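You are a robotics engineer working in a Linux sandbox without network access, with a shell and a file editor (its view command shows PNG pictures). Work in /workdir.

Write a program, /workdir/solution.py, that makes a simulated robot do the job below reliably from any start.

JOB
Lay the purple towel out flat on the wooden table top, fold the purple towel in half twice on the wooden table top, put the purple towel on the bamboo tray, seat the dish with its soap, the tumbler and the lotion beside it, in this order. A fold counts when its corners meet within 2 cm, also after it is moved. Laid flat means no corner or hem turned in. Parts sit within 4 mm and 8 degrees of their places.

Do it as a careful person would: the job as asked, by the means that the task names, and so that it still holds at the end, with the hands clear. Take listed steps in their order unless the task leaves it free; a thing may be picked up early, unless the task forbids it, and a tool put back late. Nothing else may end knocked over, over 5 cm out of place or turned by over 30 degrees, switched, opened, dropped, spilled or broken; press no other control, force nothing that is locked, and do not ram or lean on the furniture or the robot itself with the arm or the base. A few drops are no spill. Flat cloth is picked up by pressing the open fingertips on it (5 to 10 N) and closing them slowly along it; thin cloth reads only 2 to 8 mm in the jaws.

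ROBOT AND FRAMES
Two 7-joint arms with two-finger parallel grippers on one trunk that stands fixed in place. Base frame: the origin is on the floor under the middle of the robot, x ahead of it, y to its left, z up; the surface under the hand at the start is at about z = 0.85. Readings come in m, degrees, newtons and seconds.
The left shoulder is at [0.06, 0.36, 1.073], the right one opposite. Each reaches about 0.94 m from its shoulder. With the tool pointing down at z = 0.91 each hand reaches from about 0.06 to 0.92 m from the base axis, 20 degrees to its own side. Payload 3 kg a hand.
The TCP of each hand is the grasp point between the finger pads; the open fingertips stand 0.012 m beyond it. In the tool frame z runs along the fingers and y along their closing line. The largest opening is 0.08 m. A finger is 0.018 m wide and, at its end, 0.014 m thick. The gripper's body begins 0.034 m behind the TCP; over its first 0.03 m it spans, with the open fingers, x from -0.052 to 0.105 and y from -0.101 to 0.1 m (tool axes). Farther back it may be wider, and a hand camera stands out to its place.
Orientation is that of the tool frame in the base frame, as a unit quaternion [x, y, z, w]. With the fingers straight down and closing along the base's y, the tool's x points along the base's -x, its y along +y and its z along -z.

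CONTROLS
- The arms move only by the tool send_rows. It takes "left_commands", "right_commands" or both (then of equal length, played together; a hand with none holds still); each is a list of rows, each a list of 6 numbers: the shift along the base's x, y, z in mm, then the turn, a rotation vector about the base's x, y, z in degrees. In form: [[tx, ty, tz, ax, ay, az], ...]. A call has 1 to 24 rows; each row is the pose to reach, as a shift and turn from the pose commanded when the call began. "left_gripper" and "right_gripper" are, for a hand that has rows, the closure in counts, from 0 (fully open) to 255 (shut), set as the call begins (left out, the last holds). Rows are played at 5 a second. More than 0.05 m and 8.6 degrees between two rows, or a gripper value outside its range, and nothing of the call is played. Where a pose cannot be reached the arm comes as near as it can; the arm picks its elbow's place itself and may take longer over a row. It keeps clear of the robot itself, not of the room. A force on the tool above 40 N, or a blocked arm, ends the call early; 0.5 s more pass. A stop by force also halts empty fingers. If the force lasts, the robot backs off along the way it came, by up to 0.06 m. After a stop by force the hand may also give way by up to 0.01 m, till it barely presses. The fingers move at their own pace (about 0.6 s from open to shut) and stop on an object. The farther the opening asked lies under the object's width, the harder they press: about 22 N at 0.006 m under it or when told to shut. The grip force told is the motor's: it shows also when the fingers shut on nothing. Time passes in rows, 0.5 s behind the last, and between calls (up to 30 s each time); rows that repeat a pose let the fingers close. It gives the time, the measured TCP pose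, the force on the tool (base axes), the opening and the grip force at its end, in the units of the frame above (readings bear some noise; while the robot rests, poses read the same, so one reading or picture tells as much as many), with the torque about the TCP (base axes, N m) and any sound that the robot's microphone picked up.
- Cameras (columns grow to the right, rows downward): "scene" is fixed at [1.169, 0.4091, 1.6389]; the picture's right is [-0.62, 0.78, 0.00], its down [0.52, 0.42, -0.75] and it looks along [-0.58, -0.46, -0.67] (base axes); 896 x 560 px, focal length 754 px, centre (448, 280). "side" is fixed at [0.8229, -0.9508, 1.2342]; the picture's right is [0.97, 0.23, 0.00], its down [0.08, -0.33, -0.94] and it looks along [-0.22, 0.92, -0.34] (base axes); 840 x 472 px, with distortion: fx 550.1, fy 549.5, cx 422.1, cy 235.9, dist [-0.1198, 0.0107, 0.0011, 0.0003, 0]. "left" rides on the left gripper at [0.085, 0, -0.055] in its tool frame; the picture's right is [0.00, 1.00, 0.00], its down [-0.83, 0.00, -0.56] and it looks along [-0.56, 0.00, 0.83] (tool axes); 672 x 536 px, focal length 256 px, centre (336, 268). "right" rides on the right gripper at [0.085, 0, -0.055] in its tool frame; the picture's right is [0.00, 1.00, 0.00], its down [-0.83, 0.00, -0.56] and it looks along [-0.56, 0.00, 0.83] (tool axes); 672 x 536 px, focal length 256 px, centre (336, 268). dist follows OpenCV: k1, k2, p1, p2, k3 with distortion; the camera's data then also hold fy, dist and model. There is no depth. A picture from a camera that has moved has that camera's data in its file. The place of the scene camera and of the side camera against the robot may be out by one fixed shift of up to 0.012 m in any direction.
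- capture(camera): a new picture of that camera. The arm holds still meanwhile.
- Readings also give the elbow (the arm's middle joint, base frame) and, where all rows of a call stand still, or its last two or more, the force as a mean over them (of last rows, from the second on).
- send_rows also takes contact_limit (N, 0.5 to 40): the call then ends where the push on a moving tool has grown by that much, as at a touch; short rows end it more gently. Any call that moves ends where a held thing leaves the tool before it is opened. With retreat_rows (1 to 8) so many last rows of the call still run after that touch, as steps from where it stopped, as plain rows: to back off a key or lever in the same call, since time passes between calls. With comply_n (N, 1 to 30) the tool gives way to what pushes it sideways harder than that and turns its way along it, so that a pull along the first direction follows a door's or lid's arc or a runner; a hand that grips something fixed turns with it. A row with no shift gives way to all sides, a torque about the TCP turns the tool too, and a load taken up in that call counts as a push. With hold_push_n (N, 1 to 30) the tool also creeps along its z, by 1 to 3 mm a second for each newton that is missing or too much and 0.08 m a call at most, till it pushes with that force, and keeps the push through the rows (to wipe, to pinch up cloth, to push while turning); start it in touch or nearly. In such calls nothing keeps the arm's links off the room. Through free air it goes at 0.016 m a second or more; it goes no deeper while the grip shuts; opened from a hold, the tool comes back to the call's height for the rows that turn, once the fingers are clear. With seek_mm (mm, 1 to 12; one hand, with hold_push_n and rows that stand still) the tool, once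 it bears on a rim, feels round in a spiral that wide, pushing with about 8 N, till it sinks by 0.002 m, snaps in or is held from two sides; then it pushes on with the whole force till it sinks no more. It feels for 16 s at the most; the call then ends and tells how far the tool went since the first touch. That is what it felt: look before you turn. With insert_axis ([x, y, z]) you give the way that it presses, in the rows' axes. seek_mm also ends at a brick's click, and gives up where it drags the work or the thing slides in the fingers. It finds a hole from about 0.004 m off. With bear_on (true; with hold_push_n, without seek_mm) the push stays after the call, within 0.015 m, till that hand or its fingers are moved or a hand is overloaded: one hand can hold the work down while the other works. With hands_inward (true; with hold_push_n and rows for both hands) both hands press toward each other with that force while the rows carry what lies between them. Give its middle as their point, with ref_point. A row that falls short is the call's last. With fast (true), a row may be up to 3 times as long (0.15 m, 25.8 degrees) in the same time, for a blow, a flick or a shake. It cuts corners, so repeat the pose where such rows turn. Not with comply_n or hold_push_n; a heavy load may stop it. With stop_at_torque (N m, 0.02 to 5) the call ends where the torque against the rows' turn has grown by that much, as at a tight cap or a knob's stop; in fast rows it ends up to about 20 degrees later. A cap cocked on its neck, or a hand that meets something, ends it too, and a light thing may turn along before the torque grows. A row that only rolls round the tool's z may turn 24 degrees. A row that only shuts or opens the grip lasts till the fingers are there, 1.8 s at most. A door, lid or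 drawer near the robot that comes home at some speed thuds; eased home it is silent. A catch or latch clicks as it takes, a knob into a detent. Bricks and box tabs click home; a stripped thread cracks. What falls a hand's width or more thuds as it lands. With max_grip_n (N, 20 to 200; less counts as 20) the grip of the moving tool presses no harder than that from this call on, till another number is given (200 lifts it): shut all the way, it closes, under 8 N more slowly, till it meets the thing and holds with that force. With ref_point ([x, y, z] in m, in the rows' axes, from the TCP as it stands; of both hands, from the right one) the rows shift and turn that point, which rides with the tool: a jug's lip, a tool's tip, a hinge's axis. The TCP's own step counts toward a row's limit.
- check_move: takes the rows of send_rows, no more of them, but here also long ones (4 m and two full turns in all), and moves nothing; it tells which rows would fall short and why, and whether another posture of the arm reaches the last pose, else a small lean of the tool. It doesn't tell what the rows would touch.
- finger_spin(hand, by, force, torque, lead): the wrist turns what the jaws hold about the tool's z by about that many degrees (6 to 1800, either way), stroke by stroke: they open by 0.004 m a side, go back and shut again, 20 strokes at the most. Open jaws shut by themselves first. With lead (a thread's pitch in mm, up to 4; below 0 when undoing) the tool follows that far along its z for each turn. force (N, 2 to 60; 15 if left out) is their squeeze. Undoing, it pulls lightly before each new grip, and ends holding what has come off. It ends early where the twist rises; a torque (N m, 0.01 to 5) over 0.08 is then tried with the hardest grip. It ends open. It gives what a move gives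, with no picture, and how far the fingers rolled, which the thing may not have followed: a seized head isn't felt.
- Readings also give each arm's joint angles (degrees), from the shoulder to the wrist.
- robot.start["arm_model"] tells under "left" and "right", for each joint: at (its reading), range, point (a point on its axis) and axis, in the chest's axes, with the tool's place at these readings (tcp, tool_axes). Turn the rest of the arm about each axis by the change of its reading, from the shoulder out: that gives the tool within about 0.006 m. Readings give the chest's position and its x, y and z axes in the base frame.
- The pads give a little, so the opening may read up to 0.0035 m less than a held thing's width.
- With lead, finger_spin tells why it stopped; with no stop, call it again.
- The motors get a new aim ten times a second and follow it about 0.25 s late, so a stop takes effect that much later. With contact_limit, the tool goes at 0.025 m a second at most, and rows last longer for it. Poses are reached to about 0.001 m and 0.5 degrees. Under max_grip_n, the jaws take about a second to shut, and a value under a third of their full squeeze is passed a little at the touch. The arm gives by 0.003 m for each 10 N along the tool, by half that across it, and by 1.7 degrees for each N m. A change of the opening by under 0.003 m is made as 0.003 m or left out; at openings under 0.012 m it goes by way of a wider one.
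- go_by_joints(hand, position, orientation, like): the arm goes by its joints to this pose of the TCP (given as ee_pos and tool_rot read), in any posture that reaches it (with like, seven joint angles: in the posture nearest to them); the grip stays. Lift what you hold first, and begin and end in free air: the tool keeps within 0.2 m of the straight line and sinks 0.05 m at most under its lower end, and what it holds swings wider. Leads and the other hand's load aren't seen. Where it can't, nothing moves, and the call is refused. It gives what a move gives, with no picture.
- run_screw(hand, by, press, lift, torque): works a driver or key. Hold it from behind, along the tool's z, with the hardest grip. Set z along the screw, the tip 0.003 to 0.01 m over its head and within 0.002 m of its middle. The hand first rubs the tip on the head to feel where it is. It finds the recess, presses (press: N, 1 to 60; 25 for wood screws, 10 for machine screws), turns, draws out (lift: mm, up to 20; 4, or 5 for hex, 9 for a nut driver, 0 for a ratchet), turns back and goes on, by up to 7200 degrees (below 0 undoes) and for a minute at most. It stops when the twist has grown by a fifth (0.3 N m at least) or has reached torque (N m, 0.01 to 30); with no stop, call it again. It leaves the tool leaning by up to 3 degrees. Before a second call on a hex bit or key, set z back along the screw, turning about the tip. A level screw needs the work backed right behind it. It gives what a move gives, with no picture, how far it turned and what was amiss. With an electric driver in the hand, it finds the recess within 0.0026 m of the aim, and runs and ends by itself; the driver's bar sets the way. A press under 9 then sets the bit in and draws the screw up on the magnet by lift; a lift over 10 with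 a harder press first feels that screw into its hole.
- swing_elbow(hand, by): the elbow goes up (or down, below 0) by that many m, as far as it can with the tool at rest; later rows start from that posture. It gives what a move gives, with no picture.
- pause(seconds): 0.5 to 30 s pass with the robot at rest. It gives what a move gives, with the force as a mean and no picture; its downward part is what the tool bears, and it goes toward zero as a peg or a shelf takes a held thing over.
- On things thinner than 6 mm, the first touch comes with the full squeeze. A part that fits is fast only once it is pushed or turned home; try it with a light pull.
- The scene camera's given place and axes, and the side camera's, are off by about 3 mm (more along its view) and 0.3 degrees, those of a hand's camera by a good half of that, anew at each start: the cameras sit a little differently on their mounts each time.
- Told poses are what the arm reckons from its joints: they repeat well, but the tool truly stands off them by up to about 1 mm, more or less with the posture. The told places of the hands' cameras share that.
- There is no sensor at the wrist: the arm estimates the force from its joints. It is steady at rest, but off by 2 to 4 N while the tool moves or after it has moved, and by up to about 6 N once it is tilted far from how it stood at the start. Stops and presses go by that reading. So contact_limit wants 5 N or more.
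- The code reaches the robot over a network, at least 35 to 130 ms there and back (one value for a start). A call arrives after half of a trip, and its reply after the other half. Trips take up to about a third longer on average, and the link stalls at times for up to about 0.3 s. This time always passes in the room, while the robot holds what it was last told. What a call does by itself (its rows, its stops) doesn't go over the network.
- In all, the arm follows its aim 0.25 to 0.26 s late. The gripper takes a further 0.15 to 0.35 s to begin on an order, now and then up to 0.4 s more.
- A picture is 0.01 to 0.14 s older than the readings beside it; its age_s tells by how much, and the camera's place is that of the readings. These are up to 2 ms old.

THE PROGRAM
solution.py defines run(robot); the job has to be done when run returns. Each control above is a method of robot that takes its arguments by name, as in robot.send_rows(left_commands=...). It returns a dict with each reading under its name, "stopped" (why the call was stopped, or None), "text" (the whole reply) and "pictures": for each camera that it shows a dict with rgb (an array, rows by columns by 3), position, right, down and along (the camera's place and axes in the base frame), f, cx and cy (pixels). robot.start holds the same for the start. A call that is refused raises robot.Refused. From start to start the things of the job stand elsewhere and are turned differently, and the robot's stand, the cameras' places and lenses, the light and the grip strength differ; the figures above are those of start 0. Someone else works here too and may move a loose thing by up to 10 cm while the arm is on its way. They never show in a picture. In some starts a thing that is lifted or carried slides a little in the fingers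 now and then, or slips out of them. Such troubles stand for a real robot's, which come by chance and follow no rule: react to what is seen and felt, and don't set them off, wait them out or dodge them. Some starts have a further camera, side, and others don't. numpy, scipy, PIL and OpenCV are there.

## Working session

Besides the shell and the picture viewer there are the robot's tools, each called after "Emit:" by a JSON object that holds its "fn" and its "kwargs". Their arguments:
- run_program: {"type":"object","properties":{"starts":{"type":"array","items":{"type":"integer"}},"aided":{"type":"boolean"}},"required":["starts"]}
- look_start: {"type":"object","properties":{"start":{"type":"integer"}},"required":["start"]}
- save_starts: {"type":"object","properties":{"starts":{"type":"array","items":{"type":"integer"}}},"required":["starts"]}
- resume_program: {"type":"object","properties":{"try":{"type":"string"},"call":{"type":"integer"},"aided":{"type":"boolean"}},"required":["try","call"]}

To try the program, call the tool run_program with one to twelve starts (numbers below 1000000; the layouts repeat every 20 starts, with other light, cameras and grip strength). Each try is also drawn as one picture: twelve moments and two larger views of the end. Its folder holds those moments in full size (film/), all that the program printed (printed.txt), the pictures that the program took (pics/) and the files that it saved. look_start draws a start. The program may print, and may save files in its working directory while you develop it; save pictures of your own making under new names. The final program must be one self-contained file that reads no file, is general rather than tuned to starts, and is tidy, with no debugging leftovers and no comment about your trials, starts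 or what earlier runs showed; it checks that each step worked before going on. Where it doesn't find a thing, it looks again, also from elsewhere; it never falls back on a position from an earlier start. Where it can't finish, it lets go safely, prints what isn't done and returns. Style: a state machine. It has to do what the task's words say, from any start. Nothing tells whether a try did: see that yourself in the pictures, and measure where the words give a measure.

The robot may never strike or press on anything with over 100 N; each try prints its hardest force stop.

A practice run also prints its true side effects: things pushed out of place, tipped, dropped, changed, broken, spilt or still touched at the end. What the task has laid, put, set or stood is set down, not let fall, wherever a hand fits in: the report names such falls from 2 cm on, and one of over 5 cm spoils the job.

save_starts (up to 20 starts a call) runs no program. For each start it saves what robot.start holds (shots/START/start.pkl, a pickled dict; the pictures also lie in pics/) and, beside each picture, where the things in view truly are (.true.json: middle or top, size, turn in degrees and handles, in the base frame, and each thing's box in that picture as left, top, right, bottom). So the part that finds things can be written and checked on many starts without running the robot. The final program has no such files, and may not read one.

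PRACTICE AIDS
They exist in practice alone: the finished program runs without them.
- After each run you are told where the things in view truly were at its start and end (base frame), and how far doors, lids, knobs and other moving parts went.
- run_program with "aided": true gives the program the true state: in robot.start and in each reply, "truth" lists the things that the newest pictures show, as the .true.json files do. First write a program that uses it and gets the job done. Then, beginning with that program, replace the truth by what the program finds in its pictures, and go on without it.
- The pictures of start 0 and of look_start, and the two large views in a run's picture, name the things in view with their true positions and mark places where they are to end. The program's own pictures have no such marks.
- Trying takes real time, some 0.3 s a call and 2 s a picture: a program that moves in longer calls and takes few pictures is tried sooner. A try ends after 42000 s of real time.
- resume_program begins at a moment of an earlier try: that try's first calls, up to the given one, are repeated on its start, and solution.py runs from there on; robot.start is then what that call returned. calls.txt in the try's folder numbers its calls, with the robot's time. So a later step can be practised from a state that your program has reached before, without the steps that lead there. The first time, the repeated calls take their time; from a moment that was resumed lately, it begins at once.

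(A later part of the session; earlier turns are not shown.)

```bash
cd /workdir && sed -n 1,330p src/f_job.py
```

```text
# ---------------------------------------------------------------- the job

SIDE = {LEFT: 1, RIGHT: -1}
LAYER = 0.005
EMPTY_JAWS, ONE_PINCHED_LAYER = 0.0015, 0.0054
OVERHANG, BITE = 0.022, 0.017
TOE_IN = 8


def reachable(poses):
    return {hand: within_reach(hand, pose) for hand, pose in poses.items()}


def at_height(poses, height):
    return reachable({hand: pose.at(height) for hand, pose in poses.items()})


def abreast(places, height, ahead=vec(1, 0), lean=0, toe_in=0):
    """The hands side by side, cameras outward, jaws closing along the way ahead."""
    return reachable({hand: Pose(xy, height, bearing(ahead) - 90 * SIDE[hand],
                                 lean * ahead - SIDE[hand] * toe_in * left_of(ahead))
                      for hand, xy in places.items()})


def pair(x, y, half_gap):
    return {hand: vec(x, y + side * half_gap) for hand, side in SIDE.items()}


def scooping(hand, xy, height, opening):
    """The leaning pose in which the tip of the lower finger is at this place."""
    pose = Pose(xy, height, -90 * SIDE[hand], vec(45, -SIDE[hand] * TOE_IN))
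    tip = pose.rotation.apply([0, -SIDE[hand] * opening / 2, FINGERTIP])
    return pose.moved(-tip[:2], -tip[2])


class Job:
    """Each state is a method that checks its own result and returns the next state."""
    TRIES = 4

    def __init__(self, robot):
        self.robot = robot
        self.arms = Arms(robot)
        self.mount = {hand: np.zeros(6) for hand in BOTH}
        self.edge = self.tray = self.towel = self.hem = None
        self.smoothed = self.swung = False
        self.places = {}
        self.failed_grasps = []
        self.todo = ["lay the towel flat", "fold it once", "fold it twice", "put it on the tray",
                     *("seat the " + item.name for item in GOODS)]

    def run(self, state):
        visits = Counter()
        with_cloth = (self.bring_towel, self.spread_towel, self.check_flat, self.smooth_towel, self.turn_over,
                      self.fold_once, self.turn_strip, self.fold_twice, self.swing_packet, self.carry_towel)
        while state:
            visits[state.__name__] += 1
            if visits[state.__name__] > self.TRIES:
                break
            try:
                state = state()
            except (StepFailed, self.robot.Refused) as trouble:
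                print(f"{state.__name__}: {trouble}")
                self.let_go()
                state = self.size_up if state in with_cloth else state
        self.let_go()
        print("Not done: " + ", ".join(self.todo) if self.todo else "Done.")

    def done(self, step):
        if step in self.todo:
            self.todo.remove(step)

    def let_go(self):
        """Sets down whatever is held, opens the jaws and lifts both hands clear."""
        arms = self.arms
        try:
            holding = [hand for hand in BOTH if arms.reply[hand + "_grasp_force"] > 5 and arms.opening(hand) > 0.0015]
            if holding:
                lower = {hand: replace(arms.pose[hand], xy=np.maximum(arms.pose[hand].xy, [self.edge + 0.1, -1]))
                         for hand in holding}
                arms.try_move(lower)
                arms.try_move(at_height(lower, 0.025), contact_limit=6)
                arms.stay(holding, 2, jaws=max(arms.opening(hand) for hand in holding) + 0.012)
            arms.try_move(reachable({hand: pose.at(max(pose.height, 0.17)) for hand, pose in arms.pose.items()}))
            arms.stay(BOTH, jaws=FULL_OPENING)
        except self.robot.Refused as trouble:
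            print(f"could not clear the hands: {trouble}")

    def look(self, hand):
        picture = self.robot.capture(camera=hand)["pictures"][hand]
        return View(picture, self.arms.pose[hand], self.arms.opening(hand), self.mount[hand])

    # ------------------------------------------------------------ finding the way about

    def survey(self):
        """Finds the tray and the table's edge, and with them how the right camera sits on its hand."""
        for x, y in ((0.5, -0.27), (0.6, -0.2), (0.44, -0.4)):
            self.arms.move({RIGHT: Pose(vec(x, y), 0.32), LEFT: Pose(vec(x, y + 0.58), 0.32)}, jaws=FULL_OPENING)
            views = [self.look(RIGHT)]
            self.edge = table_edge(views[0])
            if self.find_tray(views[0]) and self.edge:
                break
        else:
            raise StepFailed("the tray or the table's edge is not in view")
        self.towel = towel_outline([self.look(LEFT)], self.table_grid(0.003), 0.015)
        for pose in (Pose(vec(self.edge + 0.1, self.tray.xy[1]), 0.22), Pose(self.tray.xy - [0.06, 0.03], 0.17, 90)):
            self.arms.move(reachable({RIGHT: pose}))
            views.append(self.look(RIGHT))
        self.tray, met, mount = fit(TRAY, self.tray, views, on_level(), (6, 4, 3, 2), [0.002] * 3 + [0.003] * 3)
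        if met < 0.6:
            raise StepFailed("the views of the tray disagree")
        self.mount[RIGHT] = mount
        self.edge = table_edge(views[1]) or self.edge
        return self.bring_towel

    def table_grid(self, cell):
        return Grid(vec(self.edge - 0.06, -0.6), vec(self.edge + 0.5, 0.8), cell)

    def find_tray(self, view):
        """Follows the tray from where it was, or searches for it; True if it was seen."""
        def guesses():
            if self.tray:
                yield self.tray
            yield TRAY.search(view, Grid(vec(0.3, -0.75), vec(1.1, 0.25), 0.002))

        for guess in guesses():
            place, met, _ = fit(TRAY, guess, [view], on_level(), (5, 3, 2))
            if met > 0.45:
                self.tray = place
                return True
        return False

    @property
    def lane(self):
        """The y along which the towel is spread: beside the tray and within reach of both hands."""
        return float(np.clip(0.0, self.tray.xy[1] + 0.35, self.tray.xy[1] + 0.38))

    def see_towel(self, poses, height):
        """The towel's outline from these poses; from higher up if it isn't wholly in view."""
        for up in (0.0, 0.08, 0.16):
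            self.arms.move(reachable({hand: pose.moved(up=up) for hand, pose in poses.items()}), jaws=FULL_OPENING)
            views = [self.look(hand) for hand in poses]
            rough = towel_outline(views, self.table_grid(0.003), height)
            if rough:
                close = Grid(rough.centre - 0.28, rough.centre + 0.28, 0.001)
                self.towel = towel_outline(views, close, height) or rough
                if self.towel.whole:
                    return views
        raise StepFailed("the towel is not wholly in view")

    def see_from_both_sides(self, x, y, layers):
        return self.see_towel(abreast(pair(self.edge + x, y, 0.09), 0.2 - 0.015 * layers), layers * LAYER)

    # ------------------------------------------------------------ handling cloth

    def half_gap(self):
        return np.linalg.norm(self.arms.pose[LEFT].xy - self.arms.pose[RIGHT].xy) / 2

    def hover(self, poses, jaws, height):
        """Brings the hands over these poses and makes sure that the towel is still where it was."""
        self.arms.move(reachable({hand: pose.moved(up=0.075) for hand, pose in poses.items()}), jaws=jaws)
        if not self.towel.still_there([self.look(hand) for hand in poses], height):
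            raise StepFailed("the towel has been moved")

    def touch_down(self, poses, jaws, force):
        """Presses the fingertips on the cloth, whose top the poses give."""
        self.arms.move({hand: pose.moved(up=FINGERTIP + 0.02) for hand, pose in poses.items()},
                       {hand: pose.moved(up=FINGERTIP) for hand, pose in poses.items()}, jaws=jaws)
        self.arms.stay(poses, 4, hold_push_n=force)

    def pinch(self, poses, jaws, force):
        self.touch_down(poses, jaws, force)
        self.arms.stay(poses, 3, hold_push_n=force, jaws=0)
        self.arms.try_move(self.arms.raised(poses, 0.004), jaws=0)

    def pinch_top_layer(self, poses, jaws):
        """Pinches with both hands till each holds one layer. A layer under it is shed by gripping higher."""
        arms = self.arms
        self.pinch(poses, jaws, 5)
        for attempt in range(1, 7):
            empty = [hand for hand in BOTH if arms.opening(hand) < EMPTY_JAWS]
            thick = [hand for hand in BOTH if arms.opening(hand) > ONE_PINCHED_LAYER]
            if empty:
                self.pinch({hand: poses[hand] for hand in empty}, jaws + 0.002 * attempt, 6)
            elif thick:
                arms.stay(thick, jaws=0.026)
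                arms.move(arms.raised(thick, 0.004))
                arms.stay(thick, jaws=0)
            else:
                return
        raise StepFailed("the hem's corners could not be pinched alone")

    def slide(self, starts, way, jaws):
        """Moves the cloth over the table under the fingertips."""
        arms = self.arms
        self.touch_down(starts, jaws, 5)
        level = [reachable({hand: pose.at(arms.pose[hand].height) for hand, pose in station.items()})
                 for station in way]
        arms.try_move(*level, step=0.016, hold_push_n=5)
        arms.move(reachable(arms.raised(starts, 0.05)))

    def draw_hem_to(self, x, layers):
        """Slides the towel by its near corners until its near hem lies along this x."""
        hem = self.towel.near_hem()
        spots = {hand: vec(max(xy[0], x, self.edge - 0.01) + 0.06, xy[1]) for hand, xy in hem.items()}
        starts = abreast(spots, layers * LAYER, toe_in=TOE_IN)
        self.hover(starts, 0.03, layers * LAYER)
        self.slide(starts, [{hand: pose.moved((x - hem[hand][0], 0)) for hand, pose in starts.items()}], 0.03)

    def scoop_near_hem(self, layers):
        """Lets the near hem stand out over the table's edge and grips its corners by their faces."""
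        arms = self.arms
        for _ in range(4):
            hem = self.towel.near_hem()
            if all(-0.003 < self.edge - xy[0] - OVERHANG < 0.008 for xy in hem.values()):
                break
            self.draw_hem_to(self.edge - OVERHANG - 0.002, layers)
            self.see_from_both_sides(0.12, self.towel.centre[1], layers)
        else:
            raise StepFailed("the hem could not be brought over the table's edge")

        def blades(under_hem, height, opening=FULL_OPENING):
            return {hand: scooping(hand, vec(min(xy[0] + under_hem, self.edge - 0.005), xy[1]), height, opening)
                    for hand, xy in hem.items()}

        arms.move(blades(-0.018, 0.05), blades(-0.014, -0.03), jaws=FULL_OPENING)
        arms.move(blades(BITE, -0.03), blades(BITE, 0.004), step=0.012)
        wide, shut = blades(BITE, 0.004), blades(BITE, 0.004, 0.01)
        arms.send({hand: [wide[hand].toward(shut[hand], share) for share in (0.1, 0.4, 0.7, 1, 1, 1)]
                   for hand in BOTH}, jaws=0)
        if min(arms.opening(hand) for hand in BOTH) < EMPTY_JAWS * layers:
            arms.send({hand: [shut[hand].toward(wide[hand], share) for share in (0.4, 0.7, 1)] for hand in BOTH},
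                      jaws=FULL_OPENING)
            arms.move(blades(-0.018, 0), blades(-0.018, 0.05))
            raise StepFailed("the hem was not caught")

    def check_held(self):
        if min(self.arms.opening(hand) for hand in BOTH) < 0.001:
            raise StepFailed("the towel slipped out of a hand")

    def let_hem_down(self, ahead):
        """Opens the jaws and strokes the upright hem flat."""
        arms = self.arms
        arms.stay(BOTH, jaws=0.04)
        arms.move(reachable(arms.raised(BOTH, 0.003, 0.04 * ahead)), step=0.02)
        arms.move(reachable(arms.raised(BOTH, 0.06, 0.005 * ahead)))

    def fold_over(self, length, layers):
        """Takes the near hem, draws the towel within easy reach and lays that hem on the far one."""
        arms, edge, half = self.arms, self.edge, length / 2
        self.scoop_near_hem(layers)
        corners = self.towel.corners
        near = (corners[0] + corners[3]) / 2
        beside = {hand: xy[1] - near[1] for hand, xy in self.towel.near_hem().items()}

        def holding(middle, height, ahead=vec(1, 0), lean=0):
            places = {hand: middle + offset * left_of(ahead) for hand, offset in beside.items()}
            return abreast(places, height, ahead, lean, TOE_IN)

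        arms.move(holding(vec(edge + 0.01, near[1]), 0.075, lean=30), holding(vec(edge + 0.02, near[1]), half + 0.02),
                  holding(vec(edge + 0.06, near[1]), half), step=0.02)
        self.check_held()
        ahead_of_hands = Grid(vec(edge + 0.11, near[1] - 0.22), vec(edge + 0.4, near[1] + 0.22), 0.001)
        lying = towel_outline([self.look(hand) for hand in BOTH], ahead_of_hands, layers * LAYER)
        if not lying:
            raise StepFailed("the far hem is not in view")
        right, left = lying.corners[1:3]
        far, ahead = (right + left) / 2, -left_of(unit(left - right))
        low = FINGERTIP + 0.002 + 0.012 * layers
        arms.move(holding(far - 0.07 * ahead, low + 0.047, ahead), holding(far - 0.024 * ahead, low, ahead), step=0.015)
        self.let_hem_down(ahead)
        self.see_from_both_sides(far[0] - edge - half / 2, far[1], 2 * layers)

    def lay_out(self):
        """Lets the held towel hang beyond the table's edge and draws it onto the top."""
        arms, gap = self.arms, self.half_gap()

        def holding(x, height):
            return abreast(pair(self.edge + x, self.lane, gap), height)

        arms.move(reachable(arms.raised(BOTH, 0.14)), holding(0.06, 0.37), holding(-0.04, 0.37), step=0.035)
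        arms.move(holding(-0.04, 0.31), step=0.03, dwell=1)
        self.check_held()
        end = holding(0.35, 0.022)
        for hand, pose in end.items():
            roll = math.radians(abs(pose.lean[0]))
            end[hand] = pose.at(max(pose.height, 0.016 + 0.102 * math.sin(roll) - 0.034 * math.cos(roll)))
        arms.try_move(holding(0.06, 0.28), end, step=0.03)

    # ------------------------------------------------------------ the towel

    def size_up(self):
        """Looks at what has become of the towel and picks the step that fits its shape."""
        y = np.clip(self.towel.centre[1] if self.towel else self.lane, self.lane - 0.1, self.lane + 0.12)
        self.see_from_both_sides(0.16, y, 1)
        if "fold it twice" not in self.todo and self.towel.measures(TOWEL_WIDTH / 2, TOWEL_LENGTH / 2, 0.04, True):
            return self.carry_towel if self.swung else self.swing_packet
        if "fold it once" not in self.todo and self.towel.measures(TOWEL_LENGTH / 2, TOWEL_WIDTH, 0.03, True):
            return self.turn_strip if self.towel.size[0] < self.towel.size[1] else self.fold_twice
        return self.check_flat if self.towel.area > 0.7 * TOWEL_LENGTH * TOWEL_WIDTH else self.bring_towel

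    def see_bundle(self):
        """The free hem on top of the bundle, from its right corner to its left."""
        middle = self.towel.centre if self.towel else vec(self.edge + 0.15, self.lane + 0.2)
        self.arms.move({RIGHT: Pose(vec(self.edge + 0.11, min(self.lane, middle[1]) - 0.22), 0.18, 90)})
        for _ in range(2):
            back = max(0.0, self.towel.size[0] / 2 - 0.07) if self.towel else 0.0
            view, = self.see_towel({LEFT: Pose(middle + [0.04 - back, 0], 0.17)}, 0.02)
            if np.linalg.norm(self.towel.centre - middle) < 0.04:
                break
            middle = self.towel.centre
        hem = top_hem(view, self.towel, 0.024)
        return self.towel.corners[1:3] if hem is None else hem[[0, -1]]

    def bring_towel(self):
        """Slides the bundle within reach of both hands."""
        right, left = self.hem = self.see_bundle()
        if stretch(RIGHT, right) > 0.77 or stretch(LEFT, left) > 0.77:
            ahead = -left_of(unit(left - right))
            start = {LEFT: Pose((right + left) / 2 - 0.025 * ahead, 0.025, bearing(ahead))}
            self.hover(start, 0.04, 0.02)
            self.slide(reachable(start), [{LEFT: Pose(vec(self.edge + 0.12, self.lane + 0.05), 0)}], 0.04)
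            self.towel = replace(self.towel, border=self.towel.border - start[LEFT].xy + self.arms.pose[LEFT].xy)
            self.hem = self.see_bundle()
        return self.spread_towel

    def spread_towel(self):
        """Takes the top hem by its corners and lays the towel out."""
        arms = self.arms
```

```bash
cd /workdir && sed -n 330,600p src/f_job.py
```

```text
        arms = self.arms
        right, left = self.hem
        along = unit(left - right)
        ahead = -left_of(along)
        spots = {LEFT: left - 0.024 * along - 0.029 * ahead, RIGHT: right + 0.022 * along - 0.023 * ahead}
        grips = abreast(spots, 0.016, ahead)
        self.hover(grips, 0.03, 0.016)
        self.pinch_top_layer(grips, 0.03)
        self.lay_out()
        low = [hand for hand in BOTH if arms.pose[hand].height < 0.025 and abs(arms.pose[hand].lean[0]) < 12]
        if low:
            arms.stay(low, 3, hold_push_n=4)
            arms.stay(low, 3, hold_push_n=4, jaws=0.032)
        arms.stay(BOTH, jaws=0.035)
        arms.move(reachable(arms.raised(BOTH, 0.06, (-0.02, 0))))
        self.smoothed = False
        return self.check_flat

    def check_flat(self):
        """Flat means full size, all of it on the table, and the same corners seen from both sides."""
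        views = self.see_from_both_sides(0.18, self.lane, 1)
        towel = self.towel
        full = towel.area > 0.91 * TOWEL_LENGTH * TOWEL_WIDTH and towel.measures(TOWEL_LENGTH, TOWEL_WIDTH, 0.025)
        if full and towel.corners[:, 0].min() > self.edge and not towel.stands_up(views, LAYER):
            self.done("lay the towel flat")
            return self.fold_once
        return self.turn_over if self.smoothed else self.smooth_towel

    def smooth_towel(self):
        """Drawing the towel back pulls out rucks at its far corners."""
        self.draw_hem_to(self.edge + 0.008, 1)
        self.smoothed = True
        return self.check_flat

    def turn_over(self):
        """Lays the towel out anew, held by its near hem."""
        self.scoop_near_hem(1)
        self.lay_out()
        self.let_hem_down(vec(1, 0))
        self.smoothed = False
        return self.check_flat

    def fold_once(self):
        self.fold_over(TOWEL_LENGTH, 1)
        if not self.towel.measures(TOWEL_LENGTH / 2, TOWEL_WIDTH, 0.02):
            raise StepFailed("the first fold is not even")
        self.done("fold it once")
        return self.turn_strip

    @property
    def near_lane(self):
        return self.tray.xy[1] + 0.305

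    def turn_strip(self):
        """Turns the strip so that one of its ends stands out over the table's edge."""
        edge, y = self.edge, self.near_lane
        start = {LEFT: Pose(self.towel.centre, 2 * LAYER, bearing(self.towel.ahead))}
        self.arms.move({**at_height(start, 0.085), RIGHT: Pose(vec(edge + 0.11, self.lane - 0.33), 0.18, 90)})
        self.hover(start, FULL_OPENING, 2 * LAYER)
        pivot, end = vec(edge + 0.195, y + 0.07), vec(edge + TOWEL_WIDTH / 2 - OVERHANG, y)
        way = [Pose(pivot, 0, -25), Pose(pivot, 0, -65), Pose(end + [0.04, 0], 0, -92), Pose(end, 0, -92)]
        self.slide(start, [{LEFT: pose} for pose in way], FULL_OPENING)
        self.see_from_both_sides(0.12, y, 2)
        if not self.towel.measures(TOWEL_WIDTH, TOWEL_LENGTH / 2, 0.035):
            raise StepFailed("the strip did not turn")
        return self.fold_twice

    def fold_twice(self):
        self.fold_over(TOWEL_WIDTH, 2)
        if not self.towel.measures(TOWEL_WIDTH / 2, TOWEL_LENGTH / 2, 0.025):
            raise StepFailed("the second fold is not even")
        self.done("fold it twice")
        return self.swing_packet

    def swing_packet(self):
        """Turns the packet so that its fold points at the tray."""
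        edge, y = self.edge, self.near_lane
        start = {RIGHT: Pose(self.towel.centre, 4 * LAYER + 0.004, bearing(self.towel.ahead))}
        self.arms.move({LEFT: Pose(vec(edge + 0.16, y + 0.28), 0.17, -90), **at_height(start, 0.1)})
        self.hover(start, FULL_OPENING, 3 * LAYER)
        way = [Pose(vec(edge + 0.16, y + 0.015), 0, 35), Pose(vec(edge + 0.18, y + 0.005), 0, 80),
               Pose(vec(edge + 0.2, y - 0.025), 0, 108)]
        self.slide(start, [{RIGHT: pose} for pose in way], FULL_OPENING)
        self.swung = True
        return self.carry_towel

    def carry_towel(self):
        """Pinches all layers near the fold and draws the packet over the tray's wall."""
        arms = self.arms
        self.see_towel({RIGHT: Pose(vec(self.edge + 0.22, self.near_lane - 0.04), 0.15, 20)}, 3 * LAYER)
        towel = self.towel
        onward = -left_of(towel.ahead)
        grip = {RIGHT: Pose(towel.centre + 0.02 * onward, 0.022, bearing(towel.ahead))}
        self.hover(grip, FULL_OPENING, 3 * LAYER)
        self.pinch(reachable(grip), FULL_OPENING, 10)
        if arms.opening(RIGHT) < 0.012:
            arms.stay([RIGHT], 3, hold_push_n=4, jaws=FULL_OPENING)
            raise StepFailed("not all layers were caught")

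        def over_bay(x, y, height, yaw):
            return reachable({RIGHT: Pose(self.tray.of([*(Tray.BAY + [x, y]), 0])[:2], height, self.tray.yaw + yaw)})

        arms.move(reachable({RIGHT: grip[RIGHT].moved(0.03 * onward).at(0.065)}), over_bay(-0.035, 0.11, 0.07, 12),
                  over_bay(-0.012, 0.05, 0.065, 4), over_bay(0, -0.02, 0.052, 0), over_bay(0, -0.02, 0.04, 0),
                  step=0.015)
        arms.stay([RIGHT], jaws=FULL_OPENING)
        arms.move(reachable(arms.raised([RIGHT], 0.06)))
        view, = self.see_towel(over_bay(0, 0, 0.17, 0), 4 * LAYER)
        self.find_tray(view)
        inside = abs(self.tray.turn.inv().apply(lift(self.towel.border, 0) - self.tray.origin)[:, :2] - Tray.BAY)
        if np.any(inside > Tray.BAY_SIZE / 2 + 0.01):
            print("the towel is not wholly in the bay")
        self.done("put it on the tray")
        return self.seat_dish

    # ------------------------------------------------------------ the goods

    def seat_dish(self):
        self.seat(DISH)
        return self.seat_soap

    def seat_soap(self):
        self.seat(SOAP)
        return self.seat_tumbler

    def seat_tumbler(self):
        self.seat(TUMBLER)
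        return self.seat_lotion

    def seat_lotion(self):
        self.seat(LOTION)
        return None

    def seat_of(self, item):
        if item is SOAP:
            dish = self.places.get(DISH)
            xy = dish.xy if dish and self.is_seated(DISH, dish) else self.seat_of(DISH).xy
            return Place.upright(xy, Tray.FLOOR + 0.009, self.tray.yaw)
        spot = {DISH: Tray.DISH_SEAT, TUMBLER: Tray.TUMBLER_SEAT, LOTION: Tray.LOTION_SEAT}[item]
        return Place.upright(self.tray.of([*spot, 0])[:2], Tray.FLOOR, self.tray.yaw)

    def is_seated(self, item, place):
        seat = self.seat_of(item)
        square = item.is_round or abs(wrap(place.yaw - seat.yaw, 180)) < 6
        return np.linalg.norm(place.xy - seat.xy) < 0.004 and abs(place.height - seat.height) < 0.004 and square

    def blocks(self, but=()):
        return tray_blocks(self.tray) + [Block.around(item, place) for item, place in self.places.items() if item not in but]

    def go_over(self, pose, height, **options):
        """Takes the right hand there without going below that height."""
        now = self.arms.pose[RIGHT]
        stations = [end.at(height) for end in (now, pose) if end.height < height - 0.005] + [pose]
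        self.arms.move(*({RIGHT: station} for station in stations), **options)

    def see_goods(self, wanted):
        """Looks over both trays, from other places too if the wanted item isn't seen."""
        grid = Grid(vec(self.edge, self.tray.xy[1] - 0.35), vec(self.edge + 0.42, self.tray.xy[1] + 0.3), 0.003)
        yaw = 0
        for x, y, height in ((0.13, -0.06, 0.22), (0.09, 0.03, 0.3), (0.22, -0.16, 0.26)):
            pose = within_reach(RIGHT, Pose(vec(self.edge + x, self.tray.xy[1] + y), height, yaw))
            self.go_over(pose, 0.13, jaws=FULL_OPENING)
            view = self.look(RIGHT)
            self.find_tray(view)
            for item in GOODS:
                place = locate(item, view, grid)
                if place:
                    self.places[item] = place
                elif item is wanted:
                    self.places.pop(item, None)
            if wanted in self.places:
                return view
        raise StepFailed(f"the {wanted.name} is not to be seen standing")

    def seat(self, item):
        overview = self.see_goods(item)
        if not self.is_seated(item, self.places[item]):
            under = (item, DISH) if item is SOAP else (item,)
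            grasp = plan_grasp(item, self.places[item], self.seat_of(item), self.blocks(under), self.failed_grasps)
            held = self.take(grasp, overview)
            self.put(grasp, held, under)
            self.check_seat(item)
        self.done("seat the " + item.name)

    def take(self, grasp, overview):
        """Grips the item; gives its place in the tool's axes."""
        arms, item = self.arms, grasp.item
        place = self.places[item]
        pose = grasp.pose(place, grasp.pick_yaw)
        over = max(place.height + item.size[2] + 0.03, pose.height + 0.045)
        self.go_over(pose.at(over), 0.12, jaws=grasp.width + 0.02)
        view = self.look(RIGHT)
        place, met, _ = fit(item, place, [view], on_level(0.005, 1e-5 if item.is_round else 0.1, 0.002), (5, 3, 2))
        if met < 0.5 or item.likeness(view, place.origin[None], place.yaw)[0] < 0.1:
            raise StepFailed(f"the {item.name} is no longer there")
        place = fit(item, place, [view, overview], on_level(0.003, 1e-5 if item.is_round else 0.05, 0.002), (3, 2))[0]
        pose = grasp.pose(place, grasp.pick_yaw)
        arms.move({RIGHT: pose.at(place.height + item.size[2] + 0.02)}, jaws=grasp.width + APPROACH_GAP + 0.003)
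        arms.try_move({RIGHT: pose}, step=0.02, contact_limit=8)
        if arms.pose[RIGHT].height > pose.height + 0.003:
            self.failed_grasps.append(grasp)
            raise StepFailed(f"the hand met something over the {item.name}")
        arms.stay([RIGHT], 2, jaws=0)
        if abs(arms.opening(RIGHT) - grasp.width + 0.001) > 0.004:
            raise StepFailed(f"the jaws did not close on the {item.name}")
        pose = arms.pose[RIGHT]
        turn = Place.upright(place.xy, 0, pose.yaw).turn if item.is_round else place.turn
        foot = pose.rotation.inv().apply(place.origin - pose.point) * [1, 0, 1]
        del self.places[item]
        return Place(foot, pose.rotation.inv() * turn)

    def holding(self, held):
        pose = self.arms.pose[RIGHT]
        return Place(in_hand(pose, held.origin), pose.rotation * held.turn)

    def pose_for(self, held, foot, yaw):
        """The tool's pose that holds the item upright with its foot at this point."""
        upright = Rotation.from_euler("z", yaw, degrees=True) * held.turn.inv()
        return Pose.measured(foot - upright.apply(held.origin), upright.as_quat(), self.arms.pose[RIGHT].yaw)

    def put(self, grasp, held, under):
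        arms, item = self.arms, grasp.item
        rim = {DISH: 0.006, SOAP: 0.009, TUMBLER: 0.008, LOTION: 0.014}[item]
        seat = self.seat_of(item)
        start, end = arms.pose[RIGHT], grasp.pose(seat, grasp.seat_yaw).moved(up=rim + 0.008)
        load = np.vstack([hand_points(grasp.width), held.of(np.vstack(item.parts))])
        self.go_over(end, passing_height(start.moved(up=0.02), end, load, self.blocks()), step=0.03)
        for attempt in range(4):
            if abs(arms.opening(RIGHT) - grasp.width) > 0.006:
                raise StepFailed(f"the {item.name} slipped out")
            view = self.look(RIGHT)
            self.tray = fit(TRAY, self.tray, [view], on_level(0.003, 0.01), (4, 3, 2))[0]
            seat, expected = self.seat_of(item), self.holding(held)
            seen, met = held_place(item, view, expected)
            if met > 0.55 and (np.linalg.norm(seen.origin - expected.origin) > 0.003 or attempt):
                pose = arms.pose[RIGHT]
                held = Place(pose.rotation.inv().apply(seen.origin - pose.point) * [1, 0, 1], pose.rotation.inv() * seen.turn)
            yaw = self.holding(held).yaw if item.is_round else wrap(seat.yaw, 180, self.holding(held).yaw)
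            goal = self.pose_for(held, seat.origin, yaw)
            arms.move({RIGHT: goal.moved(up=rim + 0.003)}, dwell=1)
            arms.try_move({RIGHT: goal.moved(up=-0.004)}, step=0.004, contact_limit=5)
            if arms.pose[RIGHT].height > goal.height + 0.003 and item in (DISH, TUMBLER) and attempt:
                arms.stay([RIGHT], 3, hold_push_n=8, seek_mm=4, insert_axis=[0, 0, -1])
            if arms.pose[RIGHT].height < goal.height + 0.003:
                break
            arms.move({RIGHT: goal.moved(up=rim + 0.008)})
        arms.stay([RIGHT], jaws=grasp.width + RELEASE_GAP)
        arms.move(arms.raised([RIGHT], 0.03), {RIGHT: within_reach(RIGHT, arms.pose[RIGHT].at(0.125))}, step=0.03)

    def check_seat(self, item):
        seat = self.seat_of(item)
        yaw = self.arms.pose[RIGHT].yaw
        self.arms.move(reachable({RIGHT: Pose(seat.xy + 0.04 * heading(yaw), 0.135, yaw)}), jaws=FULL_OPENING)
        view = self.look(RIGHT)
        self.find_tray(view)
        seat = self.seat_of(item)
        place, met, _ = fit(item, seat, [view], on_level(0.004, 1e-5 if item.is_round else 0.1, 0.0005), (4, 3, 2))
        if met < 0.45 or not self.is_seated(item, place):
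            raise StepFailed(f"the {item.name} does not sit in its place")
        self.places[item] = place


def run(robot):
    job = Job(robot)
    job.run(job.survey)
```

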